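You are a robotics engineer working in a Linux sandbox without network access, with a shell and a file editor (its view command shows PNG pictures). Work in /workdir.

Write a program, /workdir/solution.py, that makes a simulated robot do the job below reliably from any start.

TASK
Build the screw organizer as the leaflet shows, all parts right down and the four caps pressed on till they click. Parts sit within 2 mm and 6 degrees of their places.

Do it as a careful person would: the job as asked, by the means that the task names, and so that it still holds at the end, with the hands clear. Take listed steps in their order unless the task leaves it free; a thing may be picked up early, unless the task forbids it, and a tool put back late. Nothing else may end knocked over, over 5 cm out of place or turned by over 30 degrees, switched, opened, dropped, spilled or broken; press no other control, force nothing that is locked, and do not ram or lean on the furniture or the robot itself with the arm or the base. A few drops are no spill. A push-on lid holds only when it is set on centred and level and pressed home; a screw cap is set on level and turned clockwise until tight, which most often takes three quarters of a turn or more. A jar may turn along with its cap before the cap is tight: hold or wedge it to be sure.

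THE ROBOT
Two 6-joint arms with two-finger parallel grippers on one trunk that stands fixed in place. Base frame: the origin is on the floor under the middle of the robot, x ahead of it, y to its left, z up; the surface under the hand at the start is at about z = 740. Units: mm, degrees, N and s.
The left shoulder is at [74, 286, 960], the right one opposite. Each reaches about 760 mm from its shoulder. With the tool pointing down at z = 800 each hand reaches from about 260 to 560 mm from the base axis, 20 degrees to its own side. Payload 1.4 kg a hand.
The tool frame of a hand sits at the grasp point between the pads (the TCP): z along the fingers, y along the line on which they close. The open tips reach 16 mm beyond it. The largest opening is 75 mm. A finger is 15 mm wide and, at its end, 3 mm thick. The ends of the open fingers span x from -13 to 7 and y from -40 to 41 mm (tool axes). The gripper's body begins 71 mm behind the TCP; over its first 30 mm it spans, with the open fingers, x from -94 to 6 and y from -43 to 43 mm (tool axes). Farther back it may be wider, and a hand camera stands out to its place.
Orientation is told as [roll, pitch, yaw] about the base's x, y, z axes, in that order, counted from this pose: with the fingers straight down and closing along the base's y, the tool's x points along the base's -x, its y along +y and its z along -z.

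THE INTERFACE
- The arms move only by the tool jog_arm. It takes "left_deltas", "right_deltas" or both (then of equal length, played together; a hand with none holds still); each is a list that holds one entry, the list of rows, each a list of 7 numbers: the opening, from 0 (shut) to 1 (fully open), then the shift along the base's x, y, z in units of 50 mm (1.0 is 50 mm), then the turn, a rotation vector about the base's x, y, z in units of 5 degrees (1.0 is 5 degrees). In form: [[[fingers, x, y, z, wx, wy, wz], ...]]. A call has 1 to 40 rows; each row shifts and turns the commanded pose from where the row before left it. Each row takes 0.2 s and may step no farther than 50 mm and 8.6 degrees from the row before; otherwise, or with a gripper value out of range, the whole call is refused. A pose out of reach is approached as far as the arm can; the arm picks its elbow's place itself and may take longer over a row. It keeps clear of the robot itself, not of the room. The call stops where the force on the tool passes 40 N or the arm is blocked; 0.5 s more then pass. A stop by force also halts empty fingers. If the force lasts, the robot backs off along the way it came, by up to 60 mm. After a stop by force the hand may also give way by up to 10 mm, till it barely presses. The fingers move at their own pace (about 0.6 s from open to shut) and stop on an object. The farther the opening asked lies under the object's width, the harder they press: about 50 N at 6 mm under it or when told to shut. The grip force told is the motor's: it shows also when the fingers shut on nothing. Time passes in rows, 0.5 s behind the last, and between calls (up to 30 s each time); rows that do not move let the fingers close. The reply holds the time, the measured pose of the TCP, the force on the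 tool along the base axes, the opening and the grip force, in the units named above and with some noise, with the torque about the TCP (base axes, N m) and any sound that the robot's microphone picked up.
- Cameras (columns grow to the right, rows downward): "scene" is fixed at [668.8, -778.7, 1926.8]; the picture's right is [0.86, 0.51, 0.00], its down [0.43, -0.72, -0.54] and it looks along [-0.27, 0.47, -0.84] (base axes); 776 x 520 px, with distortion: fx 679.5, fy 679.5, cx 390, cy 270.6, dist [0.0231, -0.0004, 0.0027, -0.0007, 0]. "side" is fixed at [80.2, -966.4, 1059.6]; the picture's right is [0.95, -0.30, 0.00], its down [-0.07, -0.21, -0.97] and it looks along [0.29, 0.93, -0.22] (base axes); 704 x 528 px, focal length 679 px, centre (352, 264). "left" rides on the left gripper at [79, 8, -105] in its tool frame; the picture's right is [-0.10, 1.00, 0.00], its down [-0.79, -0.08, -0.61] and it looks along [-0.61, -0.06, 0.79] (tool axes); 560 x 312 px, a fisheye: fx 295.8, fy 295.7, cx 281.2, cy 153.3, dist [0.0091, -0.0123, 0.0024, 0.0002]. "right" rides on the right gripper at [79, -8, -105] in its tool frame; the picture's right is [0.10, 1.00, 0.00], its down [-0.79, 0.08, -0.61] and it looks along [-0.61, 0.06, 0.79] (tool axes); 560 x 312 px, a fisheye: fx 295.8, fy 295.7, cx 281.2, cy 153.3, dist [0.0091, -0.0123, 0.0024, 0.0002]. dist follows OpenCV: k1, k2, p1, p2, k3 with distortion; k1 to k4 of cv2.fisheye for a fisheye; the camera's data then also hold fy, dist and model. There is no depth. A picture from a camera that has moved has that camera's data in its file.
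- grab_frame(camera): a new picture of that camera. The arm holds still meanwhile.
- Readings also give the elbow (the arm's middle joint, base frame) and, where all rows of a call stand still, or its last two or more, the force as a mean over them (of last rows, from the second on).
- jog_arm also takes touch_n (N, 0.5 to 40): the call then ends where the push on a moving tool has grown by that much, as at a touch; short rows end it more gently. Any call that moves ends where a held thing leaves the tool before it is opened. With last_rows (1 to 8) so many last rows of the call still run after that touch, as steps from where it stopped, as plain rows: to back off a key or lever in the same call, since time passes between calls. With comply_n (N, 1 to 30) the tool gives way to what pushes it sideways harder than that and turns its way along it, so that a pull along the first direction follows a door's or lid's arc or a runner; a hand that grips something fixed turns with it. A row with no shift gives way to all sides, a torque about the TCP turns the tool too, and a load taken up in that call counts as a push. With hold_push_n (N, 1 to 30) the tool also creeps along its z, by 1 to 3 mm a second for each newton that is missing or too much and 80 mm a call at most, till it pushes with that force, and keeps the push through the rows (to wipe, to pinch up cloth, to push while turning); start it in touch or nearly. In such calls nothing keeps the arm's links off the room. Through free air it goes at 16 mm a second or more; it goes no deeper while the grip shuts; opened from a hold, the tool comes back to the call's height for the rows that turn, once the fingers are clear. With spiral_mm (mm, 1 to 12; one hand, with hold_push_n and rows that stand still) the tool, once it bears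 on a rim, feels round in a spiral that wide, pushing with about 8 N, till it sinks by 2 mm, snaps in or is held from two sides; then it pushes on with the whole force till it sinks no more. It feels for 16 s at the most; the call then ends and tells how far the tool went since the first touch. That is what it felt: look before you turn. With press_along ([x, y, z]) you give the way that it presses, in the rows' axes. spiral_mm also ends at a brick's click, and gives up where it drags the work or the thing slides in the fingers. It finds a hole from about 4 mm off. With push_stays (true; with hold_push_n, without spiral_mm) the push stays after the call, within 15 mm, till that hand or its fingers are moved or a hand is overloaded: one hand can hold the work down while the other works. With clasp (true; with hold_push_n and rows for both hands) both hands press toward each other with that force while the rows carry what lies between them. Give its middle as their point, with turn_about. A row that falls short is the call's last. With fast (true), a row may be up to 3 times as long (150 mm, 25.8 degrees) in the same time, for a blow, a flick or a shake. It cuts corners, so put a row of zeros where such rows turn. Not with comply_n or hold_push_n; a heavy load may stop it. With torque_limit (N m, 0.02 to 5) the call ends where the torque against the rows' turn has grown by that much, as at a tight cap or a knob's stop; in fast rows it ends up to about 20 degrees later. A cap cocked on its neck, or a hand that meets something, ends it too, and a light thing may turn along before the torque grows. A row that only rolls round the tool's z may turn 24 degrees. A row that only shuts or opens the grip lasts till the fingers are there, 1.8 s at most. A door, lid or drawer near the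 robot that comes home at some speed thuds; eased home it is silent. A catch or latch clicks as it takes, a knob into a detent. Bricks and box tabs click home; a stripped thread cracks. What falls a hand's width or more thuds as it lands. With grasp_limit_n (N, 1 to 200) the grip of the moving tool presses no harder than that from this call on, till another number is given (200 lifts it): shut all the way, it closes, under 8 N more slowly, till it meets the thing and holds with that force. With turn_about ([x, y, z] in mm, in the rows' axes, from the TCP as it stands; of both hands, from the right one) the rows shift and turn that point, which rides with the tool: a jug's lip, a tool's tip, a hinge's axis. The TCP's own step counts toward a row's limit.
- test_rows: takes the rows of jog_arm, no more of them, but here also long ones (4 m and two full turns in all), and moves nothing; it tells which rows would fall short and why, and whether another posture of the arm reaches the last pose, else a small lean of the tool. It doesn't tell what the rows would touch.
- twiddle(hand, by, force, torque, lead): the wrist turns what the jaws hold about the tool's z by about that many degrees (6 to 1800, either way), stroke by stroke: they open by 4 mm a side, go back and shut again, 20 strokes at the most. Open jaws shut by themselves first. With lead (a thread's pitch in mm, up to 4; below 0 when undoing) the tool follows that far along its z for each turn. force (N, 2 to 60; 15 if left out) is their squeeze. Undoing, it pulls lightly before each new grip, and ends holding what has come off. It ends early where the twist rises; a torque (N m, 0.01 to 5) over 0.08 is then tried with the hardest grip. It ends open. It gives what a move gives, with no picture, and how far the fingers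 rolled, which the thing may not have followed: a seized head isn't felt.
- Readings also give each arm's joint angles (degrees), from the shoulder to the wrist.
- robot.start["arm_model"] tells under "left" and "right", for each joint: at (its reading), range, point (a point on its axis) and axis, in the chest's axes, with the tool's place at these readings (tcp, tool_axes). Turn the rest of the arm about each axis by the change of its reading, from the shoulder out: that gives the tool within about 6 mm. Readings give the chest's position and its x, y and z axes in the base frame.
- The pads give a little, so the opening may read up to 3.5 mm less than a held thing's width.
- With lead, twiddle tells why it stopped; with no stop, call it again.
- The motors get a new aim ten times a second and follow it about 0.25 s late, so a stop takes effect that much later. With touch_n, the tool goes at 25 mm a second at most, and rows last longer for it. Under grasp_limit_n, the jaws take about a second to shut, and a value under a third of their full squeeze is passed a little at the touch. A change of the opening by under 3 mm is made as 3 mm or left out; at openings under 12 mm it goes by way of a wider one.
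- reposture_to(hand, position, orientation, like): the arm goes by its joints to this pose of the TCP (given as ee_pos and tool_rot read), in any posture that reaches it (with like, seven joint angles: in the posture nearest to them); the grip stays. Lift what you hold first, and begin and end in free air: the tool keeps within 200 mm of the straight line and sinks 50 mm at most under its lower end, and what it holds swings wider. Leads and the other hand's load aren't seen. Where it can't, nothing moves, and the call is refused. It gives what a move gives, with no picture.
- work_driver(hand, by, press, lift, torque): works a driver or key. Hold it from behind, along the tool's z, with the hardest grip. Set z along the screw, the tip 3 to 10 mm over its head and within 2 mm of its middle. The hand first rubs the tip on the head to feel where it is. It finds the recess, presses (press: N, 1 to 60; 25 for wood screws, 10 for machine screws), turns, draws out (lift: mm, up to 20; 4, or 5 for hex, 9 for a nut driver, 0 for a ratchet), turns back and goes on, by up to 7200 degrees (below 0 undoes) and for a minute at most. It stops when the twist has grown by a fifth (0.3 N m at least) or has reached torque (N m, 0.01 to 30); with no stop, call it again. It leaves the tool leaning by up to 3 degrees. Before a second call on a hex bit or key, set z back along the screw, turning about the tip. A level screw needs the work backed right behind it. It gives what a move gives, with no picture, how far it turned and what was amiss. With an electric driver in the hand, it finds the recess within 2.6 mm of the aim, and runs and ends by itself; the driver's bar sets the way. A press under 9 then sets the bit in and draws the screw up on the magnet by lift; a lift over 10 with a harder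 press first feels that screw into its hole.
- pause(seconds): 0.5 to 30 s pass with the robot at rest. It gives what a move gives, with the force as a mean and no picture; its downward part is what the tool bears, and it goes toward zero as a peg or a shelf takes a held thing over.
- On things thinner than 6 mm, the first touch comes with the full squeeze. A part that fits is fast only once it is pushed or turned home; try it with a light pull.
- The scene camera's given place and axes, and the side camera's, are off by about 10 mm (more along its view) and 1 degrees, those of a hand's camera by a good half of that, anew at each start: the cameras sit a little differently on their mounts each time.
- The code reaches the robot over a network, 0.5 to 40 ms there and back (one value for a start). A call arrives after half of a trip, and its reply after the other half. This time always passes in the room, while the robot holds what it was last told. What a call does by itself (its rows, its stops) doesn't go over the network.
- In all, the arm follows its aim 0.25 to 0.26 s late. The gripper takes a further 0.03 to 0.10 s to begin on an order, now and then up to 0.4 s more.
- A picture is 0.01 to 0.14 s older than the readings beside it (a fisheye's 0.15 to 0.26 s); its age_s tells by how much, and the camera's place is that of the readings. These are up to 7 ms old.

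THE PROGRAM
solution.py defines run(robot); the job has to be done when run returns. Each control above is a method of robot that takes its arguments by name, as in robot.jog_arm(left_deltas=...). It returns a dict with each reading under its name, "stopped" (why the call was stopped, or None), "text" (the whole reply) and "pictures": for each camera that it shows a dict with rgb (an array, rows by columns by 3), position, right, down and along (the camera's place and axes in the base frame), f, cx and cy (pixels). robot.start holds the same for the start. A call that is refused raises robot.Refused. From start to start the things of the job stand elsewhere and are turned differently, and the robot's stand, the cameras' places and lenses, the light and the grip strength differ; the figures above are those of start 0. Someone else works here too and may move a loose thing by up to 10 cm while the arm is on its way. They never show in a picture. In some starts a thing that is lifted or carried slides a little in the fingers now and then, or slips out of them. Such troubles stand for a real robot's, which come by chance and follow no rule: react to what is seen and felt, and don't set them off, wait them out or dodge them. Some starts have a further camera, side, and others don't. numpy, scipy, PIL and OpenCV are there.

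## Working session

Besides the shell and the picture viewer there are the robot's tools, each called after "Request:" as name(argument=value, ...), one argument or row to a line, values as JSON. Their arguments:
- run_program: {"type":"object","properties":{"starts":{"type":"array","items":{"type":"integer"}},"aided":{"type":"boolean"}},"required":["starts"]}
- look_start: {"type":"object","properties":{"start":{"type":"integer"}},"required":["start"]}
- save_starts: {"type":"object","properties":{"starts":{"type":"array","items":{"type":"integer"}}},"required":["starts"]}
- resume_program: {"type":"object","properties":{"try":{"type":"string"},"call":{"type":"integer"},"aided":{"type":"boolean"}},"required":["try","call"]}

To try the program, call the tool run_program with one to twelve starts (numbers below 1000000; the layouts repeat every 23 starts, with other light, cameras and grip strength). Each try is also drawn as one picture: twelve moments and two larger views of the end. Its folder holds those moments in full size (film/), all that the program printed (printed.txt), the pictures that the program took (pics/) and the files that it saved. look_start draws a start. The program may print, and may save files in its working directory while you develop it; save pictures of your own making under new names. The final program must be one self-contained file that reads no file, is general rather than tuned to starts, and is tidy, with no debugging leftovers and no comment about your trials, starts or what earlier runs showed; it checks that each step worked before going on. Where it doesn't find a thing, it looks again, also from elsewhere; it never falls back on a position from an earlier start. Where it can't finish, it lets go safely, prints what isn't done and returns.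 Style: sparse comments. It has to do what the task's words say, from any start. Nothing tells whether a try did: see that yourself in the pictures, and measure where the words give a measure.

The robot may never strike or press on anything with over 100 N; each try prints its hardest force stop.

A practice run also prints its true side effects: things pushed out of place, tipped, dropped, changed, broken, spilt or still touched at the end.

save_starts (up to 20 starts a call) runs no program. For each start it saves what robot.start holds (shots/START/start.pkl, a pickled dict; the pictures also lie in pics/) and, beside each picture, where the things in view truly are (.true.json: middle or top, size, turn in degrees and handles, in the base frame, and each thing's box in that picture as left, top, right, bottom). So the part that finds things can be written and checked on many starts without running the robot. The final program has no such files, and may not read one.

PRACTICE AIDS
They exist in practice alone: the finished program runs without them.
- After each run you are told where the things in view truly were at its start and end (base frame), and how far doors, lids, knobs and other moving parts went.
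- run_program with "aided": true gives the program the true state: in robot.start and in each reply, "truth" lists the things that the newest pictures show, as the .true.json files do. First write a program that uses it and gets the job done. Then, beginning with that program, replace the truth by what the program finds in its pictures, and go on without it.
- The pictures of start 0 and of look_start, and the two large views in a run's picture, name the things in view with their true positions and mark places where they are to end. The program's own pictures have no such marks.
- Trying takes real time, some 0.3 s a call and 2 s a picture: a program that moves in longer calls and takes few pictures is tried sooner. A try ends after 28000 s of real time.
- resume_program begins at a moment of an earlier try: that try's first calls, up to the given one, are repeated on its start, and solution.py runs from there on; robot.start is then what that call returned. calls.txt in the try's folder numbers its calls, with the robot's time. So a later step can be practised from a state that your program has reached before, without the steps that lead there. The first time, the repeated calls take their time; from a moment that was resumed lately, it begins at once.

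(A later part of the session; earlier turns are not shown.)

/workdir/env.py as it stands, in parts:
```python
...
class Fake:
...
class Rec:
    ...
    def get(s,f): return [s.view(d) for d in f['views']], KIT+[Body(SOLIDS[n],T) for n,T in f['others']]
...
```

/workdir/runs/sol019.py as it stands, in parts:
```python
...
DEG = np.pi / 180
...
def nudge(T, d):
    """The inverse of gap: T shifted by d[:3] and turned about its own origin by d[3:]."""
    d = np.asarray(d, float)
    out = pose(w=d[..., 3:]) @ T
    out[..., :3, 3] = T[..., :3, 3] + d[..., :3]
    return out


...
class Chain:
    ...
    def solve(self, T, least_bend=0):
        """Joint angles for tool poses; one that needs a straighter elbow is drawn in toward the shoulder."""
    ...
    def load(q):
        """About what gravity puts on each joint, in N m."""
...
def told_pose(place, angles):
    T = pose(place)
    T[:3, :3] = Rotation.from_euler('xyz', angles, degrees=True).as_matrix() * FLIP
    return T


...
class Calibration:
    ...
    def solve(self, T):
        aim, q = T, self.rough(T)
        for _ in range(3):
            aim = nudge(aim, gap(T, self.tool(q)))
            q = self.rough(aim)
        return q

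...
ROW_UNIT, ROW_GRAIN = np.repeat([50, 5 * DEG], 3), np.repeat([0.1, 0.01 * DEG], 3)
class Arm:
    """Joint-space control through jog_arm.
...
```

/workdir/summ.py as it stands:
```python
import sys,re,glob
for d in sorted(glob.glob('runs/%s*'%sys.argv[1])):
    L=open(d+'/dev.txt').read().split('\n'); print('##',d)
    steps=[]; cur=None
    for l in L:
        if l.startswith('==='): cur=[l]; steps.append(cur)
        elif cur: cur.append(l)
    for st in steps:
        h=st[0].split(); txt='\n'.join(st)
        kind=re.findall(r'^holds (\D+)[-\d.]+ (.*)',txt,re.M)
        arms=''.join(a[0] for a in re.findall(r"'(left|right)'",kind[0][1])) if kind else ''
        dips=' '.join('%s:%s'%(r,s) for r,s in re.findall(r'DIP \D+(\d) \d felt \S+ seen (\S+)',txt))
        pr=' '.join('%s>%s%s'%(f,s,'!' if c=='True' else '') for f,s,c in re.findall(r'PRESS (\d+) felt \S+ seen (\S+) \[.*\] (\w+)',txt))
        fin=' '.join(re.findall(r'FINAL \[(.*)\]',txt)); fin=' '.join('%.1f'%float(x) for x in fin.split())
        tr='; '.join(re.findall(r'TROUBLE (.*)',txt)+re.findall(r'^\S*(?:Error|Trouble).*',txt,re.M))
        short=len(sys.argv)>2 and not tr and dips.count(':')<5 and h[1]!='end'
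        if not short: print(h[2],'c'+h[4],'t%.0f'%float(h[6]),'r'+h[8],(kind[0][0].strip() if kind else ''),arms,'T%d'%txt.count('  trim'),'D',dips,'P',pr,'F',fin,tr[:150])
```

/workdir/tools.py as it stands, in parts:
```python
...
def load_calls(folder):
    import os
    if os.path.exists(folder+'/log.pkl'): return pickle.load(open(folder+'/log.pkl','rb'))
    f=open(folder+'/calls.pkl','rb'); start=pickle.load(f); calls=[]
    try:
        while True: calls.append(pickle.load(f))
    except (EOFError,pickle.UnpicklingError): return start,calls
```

```bash
cd /workdir; awk 'NR%24<3' mem.txt | head -40; python summ.py 019 | cut -c1-220
```

```text
16:31:41
Mem:            3984         565        3267          13         386        3419
 16:38:41 up  8:15,  0 users,  load average: 10.38, 6.41, 3.42
16:39:41
Mem:            3984        2976         751          13         492        1008
 16:46:41 up  8:23,  0 users,  load average: 0.74, 2.85, 3.11
16:47:41
Mem:            3984        3095         776          13         348         889
 16:54:42 up  8:31,  0 users,  load average: 0.96, 1.36, 2.23
16:55:42
Mem:            3984        3095         711          13         416         889
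 17:02:42 up  8:39,  0 users,  load average: 1.08, 1.13, 1.77
17:03:42
Mem:            3984        3121         650          13         455         863
 17:10:42 up  8:47,  0 users,  load average: 1.21, 1.18, 1.53
17:11:42
Mem:            3984        2921         816          13         491        1063
 17:18:42 up  8:55,  0 users,  load average: 0.47, 0.67, 1.13
17:19:42
Mem:            3984        2447        1292          13         491        1537
 17:26:42 up  9:03,  0 users,  load average: 0.23, 0.42, 0.82
17:27:42
Mem:            3984        2225        1490          13         517        1759
 17:34:42 up  9:11,  0 users,  load average: 0.38, 0.47, 0.69
17:35:42
Mem:            3984        2000        1744          13         489        1984
 17:42:43 up  9:19,  0 users,  load average: 0.44, 0.47, 0.60
17:43:43
Mem:            3984        2005        1785          13         445        1979
 17:50:43 up  9:27,  0 users,  load average: 0.30, 0.47, 0.54
17:51:43
Mem:            3984        1729        2036          13         470        2255
## runs/019_start102
0 c25 t44 r316 corner post r T23 D 0:3.4 P 4>0.4 F -0.1 -0.0 -0.1 0.1 -0.0 -0.5 
1 c85 t138 r576 corner post r T8 D 0:1.9 0:4.9 P 4>0.2 F 0.1 0.6 -0.0 -0.4 -0.0 -1.0 
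2 c131 t195 r881 corner post r T12 D 0:2.1 0:6.1 P 4>-0.4 F 0.4 -0.1 -0.1 0.0 -0.1 -0.0 
3 c178 t246 r1107 corner post r T22 D 0:1.2 0:5.9 P 4>0.1 F 0.1 -0.0 0.1 -0.2 0.1 -1.0 
4 c242 t316 r1347 long divider r T7 D 0:4.0 P 4>-0.3 F -0.7 0.4 -0.0 0.0 -0.2 0.1 
5 c279 t362 r1489 long divider r T4 D  P  F  the right hand has met something
5 c295 t392 r1551 long divider r T7 D  P  F  the right hand has met something
5 c314 t426 r1612 long divider r T0 D  P  F  the right hand has met something
5 c324 t449 r1665 long divider r T0 D  P  F  the right hand has met something
5 c334 t479 r1719 long divider r T45 D 0:0.8 0:1.2 0:2.2 0:4.4 P 4>-0.4 F 0.0 -0.0 -0.2 0.0 -0.2 -0.1 
6 c436 t590 r2037 cross divider r T28 D 0:2.2 1:2.6 P 4>-0.2 F -0.3 0.6 -0.2 -0.3 -0.2 0.0 
7 c508 t671 r2303 cross divider r T5 D 0:3.4 1:3.1 P 4>-0.7 F -0.3 1.3 -0.1 -0.3 -0.1 -0.0 
8 c554 t718 r2463 long wall lr T0 D  P  F  the long wall has shifted
8 c559 t744 r2524 long wall lr T194 D 0:7.5 1:-0.6 1:0.0 1:0.6 1:1.4 1:-1.0 1:0.2 1:-4.1 1:-3.4 1:-3.7 1:-3.4 1:-3.9 1:-0.7 P  F  the long wall does not go in
6 c903 t1080 r3923 long wall r T106 D 0:3.4 1:-1.3 1:-1.0 1:-1.3 1:-1.0 1:8.3 P  F  the long wall jams between the posts
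6 c1098 t1263 r4757 long wall rl T0 D  P  F  
6 c1101 t1286 r4803   T0 D  P  F  
## runs/019_start104
0 c25 t43 r314 cap r T16 D 0:3.4 P 4>-0.6 F  
0 c94 t184 r727 corner post l T21 D 0:1.7 0:5.1 P 4>0.1 F 0.2 0.2 0.1 -0.3 0.1 0.3 
1 c152 t249 r1025 corner post l T31 D 0:1.6 0:7.5 P 4>0.2 F 0.3 1.2 -1.7 0.8 0.2 -0.5 
2 c223 t318 r1295 corner post r T2 D 0:2.9 P 4>0.0 F 0.2 0.4 0.2 -0.4 0.1 0.2 
3 c259 t372 r1468 corner post l T28 D 0:3.5 P 4>-0.0 F 0.0 -0.2 -0.4 0.0 0.1 -0.7 
4 c325 t438 r1702 long divider r T24 D 0:0.2 0:3.9 P 4>-0.2 F  the long divider is not in its place
4 c404 t539 r1960 long divider r T0 D  P  F  the right hand has met something
4 c413 t561 r1999   T0 D  P  F  no grasp takes the long divider to its place
4 c415 t561 r2014 long divider r T0 D  P  F  the right hand has met something
4 c424 t586 r2061   T0 D  P  F  no grasp takes the long divider to its place
4 c426 t586 r2076 long divider r T0 D  P  F  the right hand has met something
4 c440 t631 r2146   T0 D  P  F  no grasp takes the long divider to its place
4 c442 t631 r2162 long divider r T0 D  P  F  the right hand has met something
4 c452 t667 r2218   T0 D  P  F  no grasp takes the long divider to its place
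4 c454 t667 r2234 long divider r T0 D  P  F  the right hand has met something
4 c460 t697 r2273   T0 D  P  F  
## runs/019_start107
0 c27 t74 r367 cap rl T8 D 0:4.5 P 4>0.2 F  
0 c78 t165 r659 corner post l T31 D 0:1.9 0:2.4 P 4>-0.6 F -0.1 -0.0 -0.2 -0.1 -0.1 -0.1 
1 c149 t256 r1094 corner post rlr T4 D  P  F  the right hand has met something
1 c167 t324 r1246 corner post l T27 D 0:1.2 0:5.1 P 4>0.0 F 0.6 -0.0 -0.2 -0.1 0.1 -0.0 
2 c234 t420 r1554 corner post l T14 D 0:1.6 0:3.3 P 4>-0.0 F 0.4 -0.2 -0.3 0.0 0.0 -0.1 
3 c284 t494 r1796 corner post rlr T4 D  P  F  no way to a place where the hands can meet
3 c300 t530 r1891 corner post rlr T27 D 0:1.7 0:6.4 P 4>-0.1 F -0.2 0.2 -0.2 -0.2 -0.0 -0.2 
4 c386 t660 r2328 long divider r T9 D 0:2.5 P 4>-0.2 F 0.4 0.1 -0.4 0.2 -1.4 0.1 
5 c427 t717 r2465 long divider r T30 D 0:2.6 P 4>-0.5 F -1.6 0.4 -0.4 0.2 -5.7 0.0 
6 c495 t788 r2670 cross divider r T29 D 0:3.3 1:3.1 P 4>0.5 F -0.6 0.8 -0.1 -0.1 -0.0 -0.8 
7 c570 t868 r2887 cross divider r T39 D 0:5.5 1:4.4 P 4>0.1 F -0.5 0.8 0.0 0.1 0.2 -0.5 
8 c658 t955 r3187 long wall l T30 D  P  F  the long wall has slid in the hand
8 c720 t1038 r3381 long wall - l T38 D 0:5.7 1:7.4 P 4>-1.3 F -0.5 -0.0 -0.4 -0.2 -0.6 -0.0 
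9 c807 t1114 r3665 long wall l T0 D  P  F  the left hand has met something
9 c818 t1142 r3719 long wall l T41 D 0:3.2 1:4.6 P 4>-0.2 F -0.7 -0.2 -0.1 0.1 -1.0 0.2 
10 c914 t1247 r4080 short wall l T35 D 0:2.5 1:4.6 P 4>-0.8 F -0.9 -0.6 -1.0 -1.0 -1.2 -0.3 
11 c1003 t1343 r4407 short wall l T20 D 0:3.8 1:5.9 P 4>-0.5 F 0.1 -0.0 -0.1 -0.3 0.5 -0.4 
12 c1071 t1415 r4671 cap l T7 D 0:2.8 P  F  
12 c1108 t1468 r4806   T0 D  P  F  
## runs/019_start109
0 c35 t108 r470 corner post lr T22 D 0:5.0 P 4>0.4 F 0.2 0.1 -0.0 -0.1 -0.2 0.0 
1 c108 t246 r1036 corner post l T12 D 0:2.1 0:7.1 P 4>-0.3 F 0.1 -0.0 -0.2 -0.2 0.1 -0.2 
2 c161 t317 r1311 corner post l T27 D 0:1.9 0:7.2 P 4>-0.1 F 0.2 -0.3 -0.1 0.0 -0.0 -0.3 
3 c228 t394 r1602 corner post lr T0 D  P  F  the left arm was stopped: out of reach
3 c240 t427 r1672 corner post lr T0 D  P  F  the left arm was stopped: out of reach
3 c251 t464 r1752 corner post lr T0 D  P  F  the left arm was stopped: out of reach
3 c262 t504 r1834 corner post lr T0 D  P  F  the left arm was stopped: out of reach
3 c275 t550 r1913 corner post lr T0 D  P  F  the left arm was stopped: out of reach
3 c286 t586 r1970 corner post lr T0 D  P  F  the left arm was stopped: out of reach
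3 c297 t625 r2043 corner post lr T0 D  P  F  the left arm was stopped: out of reach
3 c308 t665 r2122 corner post lr T0 D  P  F  the left arm was stopped: out of reach
3 c320 t705 r2199 corner post lr T0 D  P  F  the left arm was stopped: out of reach
3 c333 t756 r2294 corner post lr T0 D  P  F  the left arm was stopped: out of reach
3 c340 t788 r2344   T0 D  P  F  
## runs/019_start111
0 c27 t74 r311 corner post l T10 D 0:3.4 P 4>-0.1 F 0.1 -0.5 -0.1 -0.0 -0.2 -0.4 
1 c68 t160 r689 corner post lr T32 D 0:6.7 P 4>-0.0 F 1.3 0.9 -0.2 -0.4 0.4 -0.5 
2 c152 t290 r1231 corner post lr T0 D  P  F  the corner post is not where it was
2 c162 t330 r1346 corner post l T0 D 0:5.2 P 4>0.1 F 0.4 -0.5 0.1 -0.0 0.1 -0.1 
3 c192 t383 r1518 corner post lr T4 D  P  F  the left hand has met something
3 c209 t413 r1585 corner post lr T30 D 0:4.0 P 4>0.1 F 0.3 0.3 -0.1 -0.2 -0.3 -0.1 
4 c289 t520 r1958 long divider r T34 D 0:3.5 P 4>-0.4 F 0.2 -0.5 -0.2 0.1 -0.5 -0.1 
5 c360 t597 r2161 long divider r T25 D 0:3.8 P 4>-0.5 F 0.2 0.5 -0.2 0.0 -0.6 0.1 
6 c423 t669 r2381 cross divider r T23 D 0:5.3 1:2.4 P 4>0.1 F 0.5 0.2 -0.1 -0.1 0.0 -1.6 
7 c488 t744 r2636 cross divider r T11 D 0:5.9 1:5.4 P 4>0.0 F 0.2 0.4 -0.2 0.2 -0.1 0.8 
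8 c539 t807 r2836 long wall l T94 D 0:1.8 0:1.2 0:4.8 1:11.4 P 4>-1.6 F 0.2 -2.2 -0.2 0.2 0.0 -0.2 
9 c710 t984 r3461 long wall l T0 D  P  F  the left arm was held up
9 c713 t993 r3482 long wall l T47 D 0:3.7 1:4.8 P 4>-0.1 F -0.7 0.6 -0.1 -0.0 -1.0 -0.0 
10 c817 t1105 r3908 short wall l T37 D 0:3.3 1:4.1 P 4>-1.2 F -1.4 -0.2 -1.2 -1.3 -1.6 0.4 
11 c903 t1206 r4255 short wall l T41 D 0:3.9 1:6.4 P 4>-0.2 F -1.1 -0.4 -0.2 0.2 -0.2 -0.1 
12 c996 t1294 r4658 cap rl T4 D  P  F  
12 c1023 t1358 r4810   T0 D  P  F  
## runs/019_start112
0 c26 t47 r302 cap rlr T3 D  P  F  no way to a place where the hands can meet
0 c41 t101 r384 cap rlr T5 D 0:3.5 P 4>-0.3 F  
0 c93 t182 r695 corner post r T14 D 0:1.9 0:4.9 P 4>-0.1 F 0.4 0.2 -0.0 -0.0 0.2 -0.2 
1 c142 t246 r988 corner post r T31 D 0:1.9 0:5.1 P 4>0.1 F 0.4 0.0 -0.1 0.1 0.2 -0.3 
2 c214 t320 r1230 corner post r T30 D 0:5.3 P 4>0.2 F -0.1 0.0 0.0 -0.1 -0.4 -0.1 
3 c282 t393 r1491 corner post r T10 D 0:3.9 P 4>0.2 F -0.0 0.1 -0.1 -0.3 -0.3 -0.4 
4 c327 t437 r1653 long divider r T16 D 0:3.6 P 4>-0.4 F -0.2 1.1 -0.2 -0.1 0.1 -0.2 
5 c376 t506 r1858 long divider r T4 D  P  F  a part does not come off its place
5 c401 t550 r1958 long divider r T1 D  P  F  a part does not come off its place
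5 c423 t591 r2060 long divider r T0 D  P  F  the long divider has shifted
5 c428 t604 r2089 long divider r T0 D  P  F  the long divider has slid in the hand
5 c446 t637 r2173 long divider - r T30 D 0:3.1 P 4>-0.3 F -0.0 -0.1 -0.2 -0.0 1.1 0.1 
6 c505 t687 r2338 cross divider r T30 D 0:3.5 1:3.3 P 4>0.2 F 0.5 0.3 -0.2 -0.4 -0.2 1.1 
7 c579 t765 r2603 cross divider r T28 D 0:3.9 1:2.8 P 4>0.4 F -0.0 0.3 0.0 -0.3 0.2 1.3 
8 c648 t837 r2800   T0 D  P  F  no grasp takes the long wall to its place
8 c650 t837 r2819 long wall lr T4 D  P  F  the right arm was held up
8 c679 t916 r3000 long wall - r T0 D  P  F  the right arm was held up
8 c683 t921 r3030 long wall - r T0 D  P  F  the right arm was held up
8 c687 t926 r3060 long wall - r T0 D  P  F  the right arm was held up
8 c691 t932 r3090 long wall - r T0 D  P  F  the right arm was held up
8 c695 t937 r3115 long wall - r T0 D  P  F  the right arm was held up
8 c699 t942 r3140 long wall - r T0 D  P  F  the long wall has slid in the hand
8 c707 t955 r3176 long wall - r T0 D 0:3.1 1:4.5 P 4>-0.2 F -1.2 1.2 -0.3 -0.1 1.6 -0.1 
9 c740 t989 r3310   T0 D  P  F  no grasp takes the long wall to its place
9 c742 t989 r3318   T0 D  P  F  no grasp takes the long wall to its place
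9 c744 t989 r3328   T0 D  P  F  no grasp takes the long wall to its place
9 c746 t989 r3340   T0 D  P  F  no grasp takes the long wall to its place
9 c748 t989 r3349   T0 D  P  F  no grasp takes the long wall to its place
9 c750 t989 r3359   T0 D  P  F  no grasp takes the long wall to its place
9 c752 t989 r3369   T0 D  P  F  no grasp takes the long wall to its place
9 c754 t989 r3379   T0 D  P  F  no grasp takes the long wall to its place
9 c756 t989 r3390   T0 D  P  F  no grasp takes the long wall to its place
9 c758 t989 r3399   T0 D  P  F  no grasp takes the long wall to its place
9 c761 t1027 r3419   T0 D  P  F  
## runs/019_start114
0 c27 t75 r358 corner post r T24 D 0:2.5 P 4>0.2 F 0.4 -0.0 -0.2 0.1 0.1 -0.1 
1 c88 t177 r884 corner post lrl T12 D 0:1.8 0:3.8 P 4>0.0 F 0.2 -0.3 -0.1 0.1 0.1 1.1 
2 c164 t325 r1455 corner post l T2 D 0:1.2 0:5.1 P 4>-0.1 F 0.4 -0.5 -0.1 -0.2 0.1 0.0 
3 c199 t376 r1651 corner post lr T0 D  P  F  the corner post is not where it was
3 c208 t399 r1708 corner post lr T8 D  P  F  the left hand has met something
3 c229 t447 r1800 corner post lr T1 D  P  F  the left hand has met something
3 c246 t499 r1898 corner post lr T0 D  P  F  the corner post is not where it was
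3 c257 t538 r1972 corner post lr T4 D  P  F  the left hand has met something
3 c272 t576 r2033 corner post lr T0 D  P  F  the left hand has met something
3 c283 t612 r2096 corner post lr T2 D  P  F  the left hand has met something
3 c299 t663 r2193 corner post lr T22 D 0:1.6 0:7.0 P 4>0.0 F 0.2 -0.1 -0.2 -0.1 -0.2 -0.1 
4 c374 t766 r2499 long divider r T64 D 0:-1.4 0:-1.3 P  F  the long divider has slid in the hand
4 c485 t868 r2770 long divider - r T48 D 0:-0.5 0:-0.4 0:0.1 0:0.2 0:2.2 P 4>-0.6 F -0.0 -0.0 -0.1 -0.1 0.1 -0.0 
5 c587 t949 r3063 long divider r T0 D  P  F  the long divider has shifted
5 c591 t955 r3086   T0 D  P  F  no grasp takes the long divider to its place
5 c593 t955 r3098   T0 D  P  F  no grasp takes the long divider to its place
5 c595 t955 r3107   T0 D  P  F  no grasp takes the long divider to its place
5 c597 t955 r3118   T0 D  P  F  no grasp takes the long divider to its place
5 c599 t955 r3128   T0 D  P  F  no grasp takes the long divider to its place
5 c601 t955 r3137   T0 D  P  F  no grasp takes the long divider to its place
5 c603 t955 r3146   T0 D  P  F  no grasp takes the long divider to its place
5 c605 t955 r3155   T0 D  P  F  no grasp takes the long divider to its place
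5 c607 t955 r3164   T0 D  P  F  no grasp takes the long divider to its place
5 c610 t989 r3178   T0 D  P  F  
## runs/019_start92
0 c27 t73 r353 corner post r T29 D 0:4.6 P 4>0.2 F -0.0 0.3 -0.1 -0.2 -0.0 0.2 
1 c94 t154 r648 corner post l T34 D 0:1.4 0:5.3 P 4>0.2 F -0.5 -0.3 0.0 -0.1 -0.1 -0.8 
2 c169 t232 r1071 corner post l T27 D 0:3.0 P 4>0.2 F 0.4 -0.4 -0.2 0.1 -0.1 -0.6 
3 c234 t297 r1332 corner post r T5 D 0:4.5 P 4>-0.0 F 0.2 0.1 -0.3 -0.2 -0.1 0.1 
4 c271 t348 r1528 cap r T7 D 0:5.3 P 4>0.2 F  
4 c308 t402 r1678 long divider r T30 D 0:2.7 P 4>0.0 F -0.5 -0.6 -0.1 0.0 0.5 0.1 
5 c376 t482 r1914 long divider r T11 D 0:2.0 0:4.2 P 4>-0.3 F 0.1 0.1 -0.2 0.0 -0.2 -0.0 
6 c422 t541 r2064 cross divider r T51 D 0:4.5 1:2.7 P 4>0.2 F -0.2 -0.0 -0.0 -0.2 0.2 0.5 
7 c522 t641 r2400 cross divider r T48 D 0:3.1 1:0.1 1:4.1 P 4>0.1 F -0.2 -0.2 -0.2 0.3 0.0 -1.9 
8 c625 t742 r2727 long wall r T8 D 0:2.8 1:4.7 P 4>0.0 F -0.2 0.9 -0.1 -0.0 -0.4 0.2 
9 c678 t813 r2971 long wall l T38 D 0:3.8 1:6.8 P 4>-1.3 F 0.2 -0.3 -0.2 0.1 0.2 0.0 
10 c767 t907 r3279 short wall r T17 D 0:1.9 0:5.8 1:5.6 P 4>-0.2 F 0.3 0.3 -0.2 -0.5 -0.0 0.2 
11 c833 t984 r3517 short wall l T8 D 0:4.6 1:4.1 P 4>-0.3 F 0.7 -0.2 -0.2 -0.2 0.4 -0.5 
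12 c883 t1045 r3719 cap r T3 D 0:2.2 P  F 0.0 
13 c916 t1100 r3886 cap r T17 D 0:2.7 P  F 0.0 
14 c968 t1172 r4079 cap r T6 D 0:3.9 P  F 0.0 
15 c1006 t1226 r4253 cap r T7 D 0:3.3 P  F 0.0 
16 c1044 t1283 r4415   T0 D  P  F  
16 c1047 t1294 r4432   T0 D  P  F  
## runs/019_start93
0 c27 t71 r319 corner post l T15 D 0:2.6 P 4>0.0 F 0.4 -0.5 -0.1 0.2 -0.0 0.3 
1 c80 t134 r608 corner post l T29 D 0:2.7 P 4>0.2 F 0.3 -0.0 -0.1 -0.1 0.1 -0.2 
2 c147 t198 r943 corner post l T27 D 0:3.9 P 4>0.2 F 0.3 0.2 -0.3 0.1 -0.1 -0.3 
3 c212 t269 r1200 corner post l T17 D 0:1.9 0:6.9 P 4>-0.1 F 0.2 0.1 -0.2 -0.1 0.0 0.0 
4 c269 t327 r1421 long divider r T17 D 0:-0.1 0:-0.1 0:3.6 P 4>-0.2 F 0.2 0.2 -0.1 0.2 -0.2 0.0 
5 c329 t401 r1642 long divider r T0 D  P  F  the right hand has met something; the right arm was stopped: stopped in row 21 (right hand): the arm was blocked; the commanded pose is now the measur
5 c370 t452 r1747   T0 D  P  F  
## runs/019_start94
0 c27 t66 r406 corner post lr T28 D 0:4.0 P 4>0.4 F -0.1 0.4 0.0 -0.5 -0.1 -0.2 
1 c102 t178 r945 corner post l T7 D 0:1.9 0:6.0 P 4>-0.1 F 0.1 -0.3 -0.3 -0.0 -0.2 0.1 
2 c143 t230 r1160 corner post l T25 D 0:2.0 0:2.5 P 4>0.0 F -0.1 0.1 -0.3 -0.2 -0.1 -0.1 
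3 c209 t303 r1435 corner post l T26 D 0:1.5 0:6.8 P 4>-0.3 F 0.5 -0.3 -0.2 -0.1 0.1 -0.5 
4 c275 t366 r1659 long divider r T26 D 0:1.9 0:3.6 P 4>-0.5 F 0.1 0.0 -0.3 0.1 -0.4 0.2 
5 c342 t439 r1880 long divider r T16 D  P  F  the long divider has slid in the hand
5 c382 t489 r2018 long divider - r T24 D 0:2.2 0:2.4 P  F  the long divider has slid in the hand
5 c436 t535 r2181 long divider - r T166 D 0:0.2 0:0.3 0:0.7 0:0.7 0:0.2 0:0.3 0:0.3 0:0.4 0:0.9 0:0.8 0:0.9 0:0.9 P  F  the long divider does not go in
5 c732 t890 r3686 long divider r T65 D 0:0.9 0:0.8 0:0.7 0:0.8 0:0.9 0:0.8 0:0.3 0:4.3 P 4>-0.7 F  the long divider is not in its place
5 c935 t1187 r4580   T0 D  P  F  no grasp takes the long divider to its place
5 c942 t1210 r4626   T0 D  P  F  no grasp takes the long divider to its place
5 c944 t1210 r4646   T0 D  P  F  no grasp takes the long divider to its place
5 c946 t1210 r4666   T0 D  P  F  no grasp takes the long divider to its place
5 c948 t1210 r4685   T0 D  P  F  no grasp takes the long divider to its place
5 c950 t1210 r4704   T0 D  P  F  no grasp takes the long divider to its place
5 c953 t1258 r4728   T0 D  P  F  
## runs/019_start98
0 c27 t70 r330 corner post lr T33 D 0:5.8 P 4>-0.4 F -0.2 0.1 -0.2 -0.0 -0.0 0.7 
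1 c110 t205 r985 corner post l T19 D 0:1.5 0:4.6 P 4>0.1 F -0.2 -0.4 -0.2 0.1 0.2 -0.2 
2 c165 t287 r1269 corner post lr T32 D 0:1.6 0:7.4 P 4>0.4 F 0.1 0.2 -0.1 -0.1 0.0 0.2 
3 c252 t418 r1676 corner post lr T35 D 0:4.3 P 4>-0.1 F 0.1 0.4 -0.2 -0.2 -0.1 0.7 
4 c337 t529 r2017 long divider r T12 D 0:3.3 P 4>-0.7 F 0.3 -0.2 -0.4 -0.1 -0.6 -0.1 
5 c381 t591 r2191 long divider r T8 D 0:2.0 0:4.4 P 4>-0.9 F -1.1 0.2 -0.2 -0.6 1.8 0.0 
6 c430 t645 r2369 cross divider r T22 D 0:5.2 1:2.1 1:6.6 P 4>0.1 F 0.9 0.4 0.1 -0.1 0.5 0.3 
7 c502 t720 r2585 cross divider r T42 D 0:4.5 1:2.0 1:3.2 P 4>-0.4 F -0.2 0.2 -0.2 -0.1 0.3 -1.1 
8 c593 t816 r2897 long wall l T32 D 0:10.1 1:5.8 P 4>-0.7 F -0.4 0.4 -0.2 -0.1 -0.4 -0.1 
9 c676 t916 r3199 long wall l T64 D 0:1.4 0:5.2 1:7.6 P 4>-2.4 F -0.6 -0.7 -0.1 0.0 -0.8 0.1 
10 c800 t1040 r3602 short wall r T35 D 0:1.9 0:5.8 1:4.1 P 4>-1.0 F 0.2 -0.3 -0.2 0.1 -0.1 -0.2 
11 c890 t1136 r3930 short wall l T14 D 0:1.4 0:6.1 1:4.9 P 4>-0.4 F -0.7 0.1 -0.2 -0.3 -0.2 -0.2 
12 c949 t1210 r4206 cap r T3 D 0:4.4 P  F 0.0 
13 c983 t1260 r4352 cap r T6 D 0:6.7 P  F 0.0 
14 c1021 t1319 r4506 cap r T3 D 0:4.1 P  F 0.0 
15 c1055 t1374 r4660 cap r T6 D 0:3.6 P  F 0.0 
16 c1092 t1428 r4800   T0 D  P  F  
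16 c1093 t1428 r4801   T0 D  P  F  
## runs/019_start99
0 c26 t43 r258 cap rlr T31 D 0:4.1 P 4>-0.7 F  
0 c115 t191 r614 corner post r T31 D 0:6.6 P 4>0.1 F -0.1 0.1 -0.1 -0.2 -0.1 -0.2 
1 c184 t296 r1107 corner post lrl T1 D  P  F  the corner post is not where it was
1 c198 t362 r1277 corner post r T11 D 0:4.3 P 4>-0.2 F 0.2 -0.2 -0.3 -0.2 -0.1 -0.5 
2 c242 t444 r1546 corner post lr T4 D 0:2.0 0:4.4 P 4>-0.1 F 0.3 0.2 0.1 -0.3 0.2 0.2 
3 c292 t534 r1819 corner post lrlr T0 D  P  F  no way to a place where the hands can meet
3 c304 t564 r1901 corner post lrlr T34 D 0:1.5 0:5.4 P 4>-0.1 F 0.3 0.6 -0.3 -0.5 0.1 0.0 
4 c406 t715 r2341 long divider r T8 D 0:4.2 P 4>-0.4 F 0.1 0.2 -0.0 -0.3 0.0 0.1 
5 c451 t775 r2512 long divider r T29 D 0:0.7 0:0.6 0:0.5 0:4.0 P 4>-0.7 F 0.1 0.6 -0.3 -0.1 1.2 0.0 
6 c534 t853 r2753 cross divider r T14 D 0:4.7 1:4.0 P 4>0.2 F -0.2 0.8 -0.0 -0.3 0.3 -0.5 
7 c588 t918 r2940 cross divider r T31 D 0:4.5 1:2.7 P 4>0.2 F -0.1 0.7 -0.2 -0.3 0.1 0.2 
8 c671 t1000 r3239 long wall lr T41 D 0:2.6 P  F  the long wall has slid in the hand
8 c764 t1146 r3642 long wall r T36 D 0:-2.6 0:6.2 P  F  the long wall has slid in the hand
8 c833 t1220 r3944 long wall r T57 D 0:10.0 1:2.5 P  F  the long wall jams between the posts
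6 c942 t1325 r4296 long wall r T46 D 0:0.9 0:6.9 1:-0.5 1:-1.1 1:2.5 P  F  the long wall jams between the posts
6 c1050 t1431 r4652 long wall r T18 D 0:2.6 P  F  
6 c1089 t1472 r4800   T0 D  P  F  
```

```bash
cd /workdir && cat seg.py strip.py; python seg.py 019_start93 329 345 | cut -c1-260 | head -70
```

```text
import sys,re
d,a,b=sys.argv[1],int(sys.argv[2]),int(sys.argv[3]); drop=sys.argv[4].split(',') if len(sys.argv)>4 else ['trim','cam ','lineup']
on=False
for l in open('runs/%s/dev.txt'%d):
    if l.startswith('==='): on=a<=int(l.split()[4])<=b
    if on and not any(k and l.strip().startswith(k) for k in drop): print(re.sub(r' +',' ',l.rstrip()).replace('[ ','[').replace(' ]',']')[:220])
"""strip.py run from to [cols]: the pictures taken between two calls, with moves listed."""
from env import *
start,calls=load_calls('/workdir/runs/'+sys.argv[1]); a,b=int(sys.argv[2]),int(sys.argv[3]); ims=[]
for i in range(a,min(b,len(calls))):
    n,k,r=calls[i]
    if n=='grab_frame':
        im=cv2.imdecode(r['pictures'][k['camera']]['rgb'],1); im=cv2.resize(im,(560,312)); cv2.putText(im,'%d %s'%(i,k['camera']),(4,14),0,.5,(255,255,0),1); ims.append(im)
    elif n=='jog_arm' and isinstance(r,dict) and len(sys.argv)<6:
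        h='left' if 'left_deltas' in k else 'right'
        print(i,h[0],len(k[h+'_deltas'][0]),'t',r['time_s'],r[h+'_ee_pos'],r[h+'_tool_rot'],'F',r[h+'_ft_force'],r[h+'_opening'],[l for l in r['text'].split('\n') if 'heard' in l or 'stopped' in l] or '')
c=int(sys.argv[4]) if len(sys.argv)>4 else 2
ims+=[0*ims[0]]*(-len(ims)%c); save('a',np.vstack([np.hstack(ims[i:i+c]) for i in range(0,len(ims),c)]))
=== step 5 call 329 t 401.2 real 1642 cpu 83
kit [0.04 -0.08 -0. 0. -0. -0.] q 0.75 n 1118
costs long divider [[2.4]] [[0, 0]]
holds long divider 2.3 [('right', [0.0, 0.0, 20.0], [0.38, 0.0, -0.92])]
 travel right [-0.34 1.18 -1.84 1.12 0.09 -0.48] [0.07 -0.07 0.11 -0.04 -0.06 0.08] [-0.04 -0.05 0.1 -0.17 0.05 -0.06]
 sight [-0.26 0.26 0.09 0.95 0.86 -0.08] q 0.66 n 169
 line right [13.19 0.74 6.57]
TROUBLE the right hand has met something
kit [0.02 -0.19 -0. -0. 0. 0.01] q 0.74 n 1013
TEXT right ['stops so far: 1', 'stopped in row 21 (right hand): the arm was blocked; the commanded pose is now the measured one']
TROUBLE the right arm was stopped: stopped in row 21 (right hand): the arm was blocked; the commanded pose is now the measured one
kit [0.05 -0.17 -0. -0. -0. 0.01] q 0.73 n 998
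TEXT right ['right hand out of reach, approached as far as the arm can: row 1 (row 1: joint 3 at its end (1 is at the shoulder); short by 8.0 mm and 3.0 degrees)', 'stops so far: 1']
TROUBLE the right arm was stopped: out of reach
kit [0.04 -0.19 -0. -0. -0. 0.01] q 0.74 n 1001
TEXT right ['right hand out of reach, approached as far as the arm can: row 2 (row 2: joint 3 at its end (1 is at the shoulder); short by 7.0 mm and 6.0 degrees)', 'stops so far: 1']
TROUBLE the right arm was stopped: out of reach
kit [0.06 -0.23 -0. 0. -0. 0.01] q 0.74 n 981
TEXT left ['stops so far: 1']
 travel left [0.1 0.44 -0.65 0.2 0.38 0.22] [0.03 0.01 0.09 -0.21 -0.02 0.03] [-0.02 -0.09 0.09 0.02 0.07 -0.05]
inspect long divider [86.93 -310.72 36.67] q 0.70 n 165 lead 5
TEXT right ['right hand out of reach, approached as far as the arm can: row 5 (row 5: joint 3 at its end (1 is at the shoulder); short by 14.0 mm and 7.0 degrees)', 'stops so far: 1']
TROUBLE the right arm was stopped: out of reach
kit [0.1 -0.29 0. 0. -0. 0.] q 0.74 n 827
TEXT right ['right hand out of reach, approached as far as the arm can: row 4 (row 4: joint 3 at its end (1 is at the shoulder); short by 14.0 mm and 7.0 degrees)', 'stops so far: 1']
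TROUBLE the right arm was stopped: out of reach
kit [0.07 -0.37 0. 0. 0. 0.01] q 0.75 n 792
TEXT right ['right hand out of reach, approached as far as the arm can: row 2 (row 2: joint 3 at its end (1 is at the shoulder); short by 14.0 mm and 3.0 degrees)', 'stops so far: 1']
TROUBLE the right arm was stopped: out of reach
kit [0.08 -0.38 0. 0. 0. 0.01] q 0.74 n 781
TEXT left ['stops so far: 1']
 travel left [0.1 -0.17 1.01 -1.05 0.23 0.27] [0.02 0.02 0.03 -0.15 -0.04 0.] [-0.03 -0.1 0.04 0.07 0.09 -0.03]
TEXT right ['right hand out of reach, approached as far as the arm can: row 1 (row 1: joint 3 at its end (1 is at the shoulder); short by 11.0 mm and 3.0 degrees)', 'stops so far: 1']
TROUBLE the right arm was stopped: out of reach
kit [0.03 -0.33 0. 0. 0. 0.] q 0.74 n 919
TEXT right ['right hand out of reach, approached as far as the arm can: row 1 (row 1: joint 3 at its end (1 is at the shoulder); short by 9.0 mm and 4.0 degrees)', 'stops so far: 1']
TROUBLE the right arm was stopped: out of reach
kit [0.05 -0.31 0. 0. 0. -0.] q 0.75 n 927
TEXT right ['right hand out of reach, approached as far as the arm can: row 2 (row 2: joint 3 at its end (1 is at the shoulder); short by 7.0 mm and 3.0 degrees)', 'stops so far: 1']
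TROUBLE the right arm was stopped: out of reach
TEXT right ['right hand out of reach, approached as far as the arm can: row 4 (row 4: joint 3 at its end (1 is at the shoulder); short by 16.0 mm and 4.0 degrees)', 'stops so far: 1']
TEXT right ['right hand out of reach, approached as far as the arm can: row 2 (row 2: joint 3 at its end (1 is at the shoulder); short by 11.0 mm and 3.0 degrees)', 'stops so far: 1']
TEXT right ['right hand out of reach, approached as far as the arm can: row 2 (row 2: joint 3 at its end (1 is at the shoulder); short by 25.0 mm and 6.0 degrees)', 'stops so far: 1']
TEXT right ['right hand out of reach, approached as far as the arm can: row 1 (row 1: joint 3, 4 at its end (1 is at the shoulder); short by 11.0 mm and 2.0 degrees)', 'stops so far: 1']
```

```bash
cd /workdir && python seg.py 019_start102 279 345 | cut -c1-260 | head -120
```

```text
=== step 5 call 279 t 361.7 real 1489 cpu 77
kit [0.2 0.06 -0. -0. -0. 0.02] q 0.83 n 993
costs long divider [[12.4]] [[0, 0]]
holds long divider 12.2 [('right', [-29.0, 0.0, 24.0], [0.71, 0.0, -0.71])]
 travel right [0.09 0.25 -1.81 0.47 0.01 0.16] [-0.04 -0.07 0.18 -0.19 -0.03 0.01] [-0.01 -0.16 -0.05 -0.02 0.15 -0.05]
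 sight [0.2 -0.88 -0.25 -0.16 0.1 -0.19] q 0.80 n 85
 line right [2.13 -1.82 -2.27]
 sight [-0.35 0.18 -0.16 0.08 -0.05 -0.02] q 0.75 n 82
 line right [3.59 -0.64 7.34]
TROUBLE the right hand has met something
 line right [-2.3 1.34 -7.83]
kit [0.13 0.03 0. -0. -0. 0.] q 0.83 n 1084
 travel right [0.15 0.24 -0.37 0.08 0.27 0.04] [-0.06 -0.1 0.22 -0.2 -0.05 0.] [0.01 -0.14 -0.02 -0.02 0.17 -0.04]
inspect long divider [89.63 -312.16 35.35] q 0.76 n 79 lead 56
 travel right [-0.16 -0.29 0.51 -0.3 0.12 0.01] [-0.04 -0.07 0.17 -0.17 -0.06 0.] [0.02 -0.11 0.02 0.01 0.18 -0.04]
inspect long divider [87.69 -310.44 36.32] q 0.79 n 242 lead 206
=== step 5 call 295 t 392.3 real 1551 cpu 84
kit [0.17 0.03 -0. -0. -0. 0.01] q 0.83 n 1118
costs long divider [[16.3]] [[0, 0]]
holds long divider 16.5 [('right', [51.0, 0.0, 26.0], [-0.38, 0.0, -0.92])]
 travel right [0. -0.16 0.15 0.01 -0.18 0.03] [-0.04 -0.05 0.15 -0.17 -0.05 -0.] [0.02 -0.1 0.03 0.01 0.2 -0.04]
 sight [-0.81 0.63 -0.16 -0.04 -0.01 -0.05] q 0.80 n 180
 line right [-2.88 -0.7 -3.55]
 sight [-0.06 -0.9 0.51 1.05 -0.16 0.16] q 0.80 n 199
 line right [0.05 0.79 1.69]
TROUBLE the right hand has met something
 line right [-2.04 0.67 -0.95]
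kit [0.15 0.04 -0. -0. -0. 0.01] q 0.83 n 1053
 travel right [-0.31 0.32 -0.23 -0.57 -0.39 -0.13] [-0.01 -0.08 0.17 -0.11 -0.01 0.01] [-0.01 -0.13 0.05 -0.04 0.17 -0.05]
inspect long divider [87.97 -308.97 35.73] q 0.75 n 74 lead 51
 travel right [0.04 0.28 0.08 0.16 0.02 -0.13] [-0.02 -0.11 0.17 -0.13 -0.01 0.02] [-0. -0.15 0.04 -0.03 0.16 -0.06]
inspect long divider [87.08 -309.95 36.47] q 0.79 n 262 lead 180
=== step 5 call 314 t 426.2 real 1612 cpu 91
kit [0.16 0.06 -0. -0. -0. 0.01] q 0.83 n 1067
costs long divider [[12.9]] [[0, 0]]
holds long divider 13.7 [('right', [-29.0, 0.0, 24.0], [0.71, 0.0, -0.71])]
 travel right [-0.16 -0.3 0.6 -0.27 -0.06 -0.16] [-0. -0.08 0.11 -0.1 -0. 0.04] [0.01 -0.12 0.09 -0. 0.17 -0.05]
 sight [-0.11 0.42 0.16 -0.17 0.23 -0.05] q 0.80 n 82
 line right [-3.26 -0.2 -9.7]
TROUBLE the right hand has met something
 line right [1.85 -0.08 16.48]
kit [0.16 0.03 -0. -0. -0. 0.01] q 0.83 n 1097
 travel right [-0.03 0.03 0.12 -0.23 0.2 0.13] [0. -0.08 0.09 -0.08 -0.02 0.03] [0.01 -0.12 0.08 -0.02 0.19 -0.04]
inspect long divider [87.78 -310.1 36.39] q 0.80 n 128 lead 54
 travel right [-0.08 -0.04 0.14 -0.25 -0.1 -0.24] [0.01 -0.08 0.08 -0.06 -0.01 0.05] [0. -0.13 0.07 -0. 0.18 -0.06]
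inspect long divider [87.4 -310. 36.54] q 0.82 n 408 lead 158
=== step 5 call 324 t 449.0 real 1665 cpu 99
kit [0.13 0.04 0. -0. -0. 0.] q 0.83 n 1114
costs long divider [[12.5]] [[0, 0]]
holds long divider 12.6 [('right', [-29.0, 0.0, 24.0], [0.71, 0.0, -0.71])]
 travel right [-0.04 0.56 -0.92 0.46 0.16 0.09] [0.01 -0.14 0.14 -0.1 -0.03 0.04] [0.01 -0.17 0.02 -0.04 0.16 -0.07]
 sight [-0.18 -1.16 0.01 -0.28 0.3 -0.25] q 0.80 n 87
 line right [7.4 -3. 17.66]
TROUBLE the right hand has met something
 line right [-3.31 1.56 -6.01]
kit [0.15 0.03 0. -0. -0. 0.01] q 0.83 n 1095
 travel right [-0.07 0.23 -0.35 0.06 0.11 0.17] [0.02 -0.16 0.18 -0.11 -0.04 0.02] [0.01 -0.15 0.05 -0.03 0.17 -0.05]
inspect long divider [88.27 -310.37 36.22] q 0.80 n 114 lead 49
 travel right [0.06 -0.28 -0.38 0.38 -0.1 0.09] [0.02 -0.13 0.21 -0.15 -0.03 0.01] [0.02 -0.17 0.02 -0.07 0.18 -0.06]
inspect long divider [87.4 -310.17 36.56] q 0.83 n 375 lead 147
=== step 5 call 334 t 478.8 real 1719 cpu 109
kit [0.19 0.03 0. -0. -0. 0.02] q 0.83 n 1092
costs long divider [[16.4]] [[0, 0]]
holds long divider 16.8 [('right', [-29.0, 0.0, 24.0], [0.71, 0.0, -0.71])]
 travel right [0.04 0.56 -1.07 0.72 0.1 0.16] [0.01 -0.19 0.27 -0.21 -0.04 -0.] [0.01 -0.22 -0.03 -0.11 0.17 -0.05]
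 sight [-0.1 -0.99 -0.09 -0.19 0.09 -0.22] q 0.81 n 79
 line right [-1.12 0.14 -1.32]
 sight [-0.13 0.48 0.28 0.08 0.01 0.09] q 0.77 n 80
 line right [-1.35 -0.44 0.96]
 closed 5.0 6.0 [0.34 0. 0.7 0. -0.21 0.]
 line right [2.38 2.36 -31.59]
 STICKS [-2.52 1.57 2.74] [14.8 -2.7 -5.]
 line right [0.6 -0.83 -0.64]
 regrip [-0.67 -0.31 0.02 0.38 -0.52 -0.31] q 0.74 n 73 grip [-0.32 -0.31 0.72 0.38 -0.73 -0.31]
holds long divider -4.4 [('right', [-29.0, -0.0, 25.0], [0.7, 0.0, -0.72])]
 travel left [-0. -0.11 0.2 0.04 -0.09 -0.04] [0.07 -0.04 0.07 -0.02 -0.02 0.] [0.05 0.07 0.01 0. 0.03 0.05]
 travel right [-0.16 0.01 -0.15 0.18 -0.39 -0.88] [0.03 -0.19 0.29 -0.22 -0. 0.06] [0.03 -0.22 -0.04 -0.1 0.14 -0.09]
 watcher [0.44 0.5 0.52 0.56] 40 own 0.88
 travel left [-0.48 0.66 -0.56 0.5 -0.05 -0.43] [0.11 -0.1 0.12 -0.07 -0.01 0.05] [0.01 0.02 0.06 0.04 0.03 0.02]
 regrip [0.21 -0.57 -0.33 -0.32 -0.11 0.1] q 0.77 n 213 grip [-0.11 -0.87 0.4 0.06 -0.84 -0.2]
 bundle [0.78] [0.47 -0.98 0.5 0. -0.8 -0.16]
 line right [-0.5 -0.62 -0.78]
 bundle [0.65] [1.09 -0.99 -0.14 0.03 -0.51 -0.35]
 bundle [0.66] [1.06 -0.9 -0.2 0.01 -0.56 -0.33]
 bundle [0.66] [1.12 -0.81 -0.2 0.02 -0.5 -0.34]
 bundle [0.67] [1.08 -0.77 -0.14 0.08 -0.5 -0.4]
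 bundle [0.67] [1. -0.72 -0.05 0.12 -0.51 -0.44]
 bundle [0.63] [1.1 -0.79 -0.07 -0.11 -0.52 -0.22]
 DIP long divider 0 0 felt 0.6 seen 0.8 [0.92 0.34 -0.8] [0. 0.]
 bundle [0.64] [1.11 -0.8 -0.22 -0.12 -0.45 -0.32]
 DIP long divider 0 0 felt 1.6 seen 1.2 [1.44 0.12 -1.24] [0. 0.]
 bundle [0.67] [1.17 -0.67 -0.14 0.11 -0.52 -0.43]
 bundle [0.69] [1.03 -0.67 -0.18 -0. -0.6 -0.35]
 bundle [0.67] [1.11 -0.71 -0.25 0.05 -0.53 -0.38]
 bundle [0.56] [1.08 -0.76 -0.01 0.16 -0.57 -0.5]
 DIP long divider 0 1 felt 2.0 seen 2.2 [-0.16 -0.02 -2.18] [0.06 -0.05]
 bundle [0.72] [1.02 -0.67 0.07 0.21 -0.5 -0.5]
 DIP long divider 0 1 felt 4.4 seen 4.4 [-0.1 -0.16 -4.39] [0.06 -0.05]
 bundle [0.74] [0.77 -0.53 -0.08 0.16 -0.57 -0.49]
 PRESS 4 felt -1.1 seen -0.4 [0.42 -0.01 6.72] False
 line right [-0.89 0.29 -1.28]
 LOCATE home [0. -0.02 -0.22 0.03 -0.18 -0.08] q 0.75 n 178 s 176 free [0.4 -0.14 -0.36 0.02 -1.16 -0.09] q 0.73 n 198 s 184
 FINAL [0. -0.02 -0.22 0.03 -0.18 -0.08]
```

```bash
cd /workdir && cat > jj.py <<'EOF'
"""jj.py run from to: joint aims and readings of each jog."""
from env import *
start,calls=load_calls('/workdir/runs/'+sys.argv[1]); a,b=int(sys.argv[2]),int(sys.argv[3]); full=len(sys.argv)>4
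arms={h:Arm(Fake(start),h) for h in('left','right')}; cmd={}
for i,(n,k,r) in enumerate(calls[:b]):
    if n=='reposture_to':
        cmd[k['hand']]=told_pose(k['position'],k['orientation'])
        if i>=a: print(i,'anchor',k['hand'],r if isinstance(r,Exception) else r.get(k['hand']+'_joint angles'))
    if n=='jog_arm' and isinstance(r,dict):
        h='left' if 'left_deltas' in k else 'right'; A=arms[h]; aims=[]
        for row in k[h+'_deltas'][0]:
            cmd[h]=nudge(cmd[h],np.array(row[1:])*ROW_UNIT); aims.append(A.chain.solve(cmd[h])/DEG)
        if i>=a:
            if full: print(np.array(aims))
            q=(np.delete(r[h+'_joint angles'],2)-A.chain.zero)*A.chain.sign
            print(i,h[0],len(aims),'t%.1f'%r['time_s'],'aim',aims[-1].round(1),'read',q,'F',r[h+'_ft_force'],r[h+'_opening'],[l[:90] for l in r['text'].split('\n') if 'heard' in l or 'stopped' in l or 'allow' in l or 'short' in l] or '')
    elif i>=a and n=='grab_frame': print(i,'pic',k['camera'])
EOF
python jj.py 019_start93 329 336 full | cut -c1-230; python - <<'EOF'
from env import *
s=load(0); print(s['arm_model']['right']['range'])
EOF
```

```text
329 pic scene
[[ 27.99  54.84  50.71  51.78 -34.5  -59.44]
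 [ 27.74  53.48  47.51  56.67 -34.98 -60.06]
 [ 26.5   57.99  40.57  63.69 -32.18 -62.42]
 [ 22.68  59.88  39.44  64.48 -30.48 -67.83]
 [ 19.23  61.52  37.57  67.42 -29.13 -72.11]
 [ 15.73  63.2   35.64  70.41 -27.79 -76.46]
 [ 12.19  64.88  33.71  73.43 -26.41 -80.86]
 [  8.61  66.66  31.63  76.55 -25.03 -85.32]
 [  4.98  68.41  29.57  79.7  -23.61 -89.83]
 [  1.5   70.04  27.75  82.24 -22.39 -93.81]
 [ -0.36  70.92  26.73  83.11 -21.88 -95.42]
 [ -0.75  71.11  26.5   82.64 -21.98 -95.12]
 [ -0.75  71.11  26.5   82.64 -21.98 -95.12]
 [ -0.75  71.11  26.5   82.64 -21.98 -95.12]
 [ -0.38  69.04  27.63  82.07 -22.87 -94.39]]
330 r 15 t407.5 aim [ -0.4  69.   27.6  82.1 -22.9 -94.4] read [ -0.8  70.6  25.8  83.2 -22.6 -94.9] F [-6.4, -0.8, -0.8] 21.9 ["right joints allow a turn about the tool's z of: [0.0, -20.0]"]
331 pic right
[[  0.11  74.84  18.96  87.25 -24.68 -94.83]
 [  0.21  76.21  15.82  85.16 -25.15 -94.82]
 [  0.23  73.32  15.19  87.1  -25.09 -94.82]
 [  0.23  73.32  15.19  87.1  -25.09 -94.82]
 [  0.23  73.32  15.19  87.1  -25.09 -94.82]
 [ -0.12  75.04  14.8   86.82 -24.19 -94.82]]
332 r 6 t409.5 aim [ -0.1  75.   14.8  86.8 -24.2 -94.8] read [ -0.1  74.1  16.2  85.5 -24.1 -95. ] F [-0.3, 1.1, -0.2] 21.9 ["right joints allow a turn about the tool's z of: [0.0, -20.0]"]
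333 pic scene
[[ -0.51  72.38  17.67  82.48 -23.45 -95.34]
 [ -0.91  69.2   21.56  77.65 -22.71 -95.86]
 [ -1.09  64.13  31.07  69.09 -22.2  -96.2 ]
 [ -1.24  59.35  40.09  61.99 -21.77 -96.46]
 [ -1.42  54.64  48.96  55.01 -21.34 -96.76]
 [ -1.57  49.91  57.91  47.95 -20.9  -97.03]
 [ -1.75  45.2   66.86  40.9  -20.48 -97.32]
 [ -1.91  40.52  75.75  33.88 -20.05 -97.6 ]
 [ -2.06  35.83  84.68  26.84 -19.61 -97.88]
 [ -2.23  31.15  93.59  19.81 -19.19 -98.16]
 [ -2.39  26.5  102.49  12.79 -18.75 -98.44]
 [ -2.55  21.83 111.41   5.75 -18.32 -98.73]
 [ -2.72  17.19 120.31  -1.29 -17.9  -99.  ]
 [ -2.83  13.58 128.63  -8.85 -17.51 -99.18]
 [ -2.25  16.44 130.62 -12.61 -17.45 -98.33]
 [ -1.64  19.3  132.61 -16.36 -17.36 -97.47]
 [ -1.51  22.96 133.62 -19.08 -17.35 -97.35]
 [ -1.47  23.61 133.87 -17.75 -17.36 -97.35]
 [ -1.47  23.61 133.87 -17.75 -17.36 -97.35]
 [ -1.47  23.61 133.87 -17.75 -17.36 -97.35]
 [ -1.81  22.41 133.05 -17.07 -18.18 -98.04]]
334 r 21 t415.1 aim [ -1.8  22.4 133.  -17.1 -18.2 -98. ] read [ -1.8  78.8   0.2  84.6 -21.7 -99.3] F [-6.6, 1.3, -2.3] 21.9 ["right joints allow a turn about the tool's z of: [0.0, 0.0]", 'stopped in row 21 (right hand): the arm
335 pic scene
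[[-148.0, 173.0], [-88.0, 118.0], [0.0, 0.0], [2.0, 175.0], [-88.0, 88.0], [2.0, 178.0], [-118.0, 118.0]]
```

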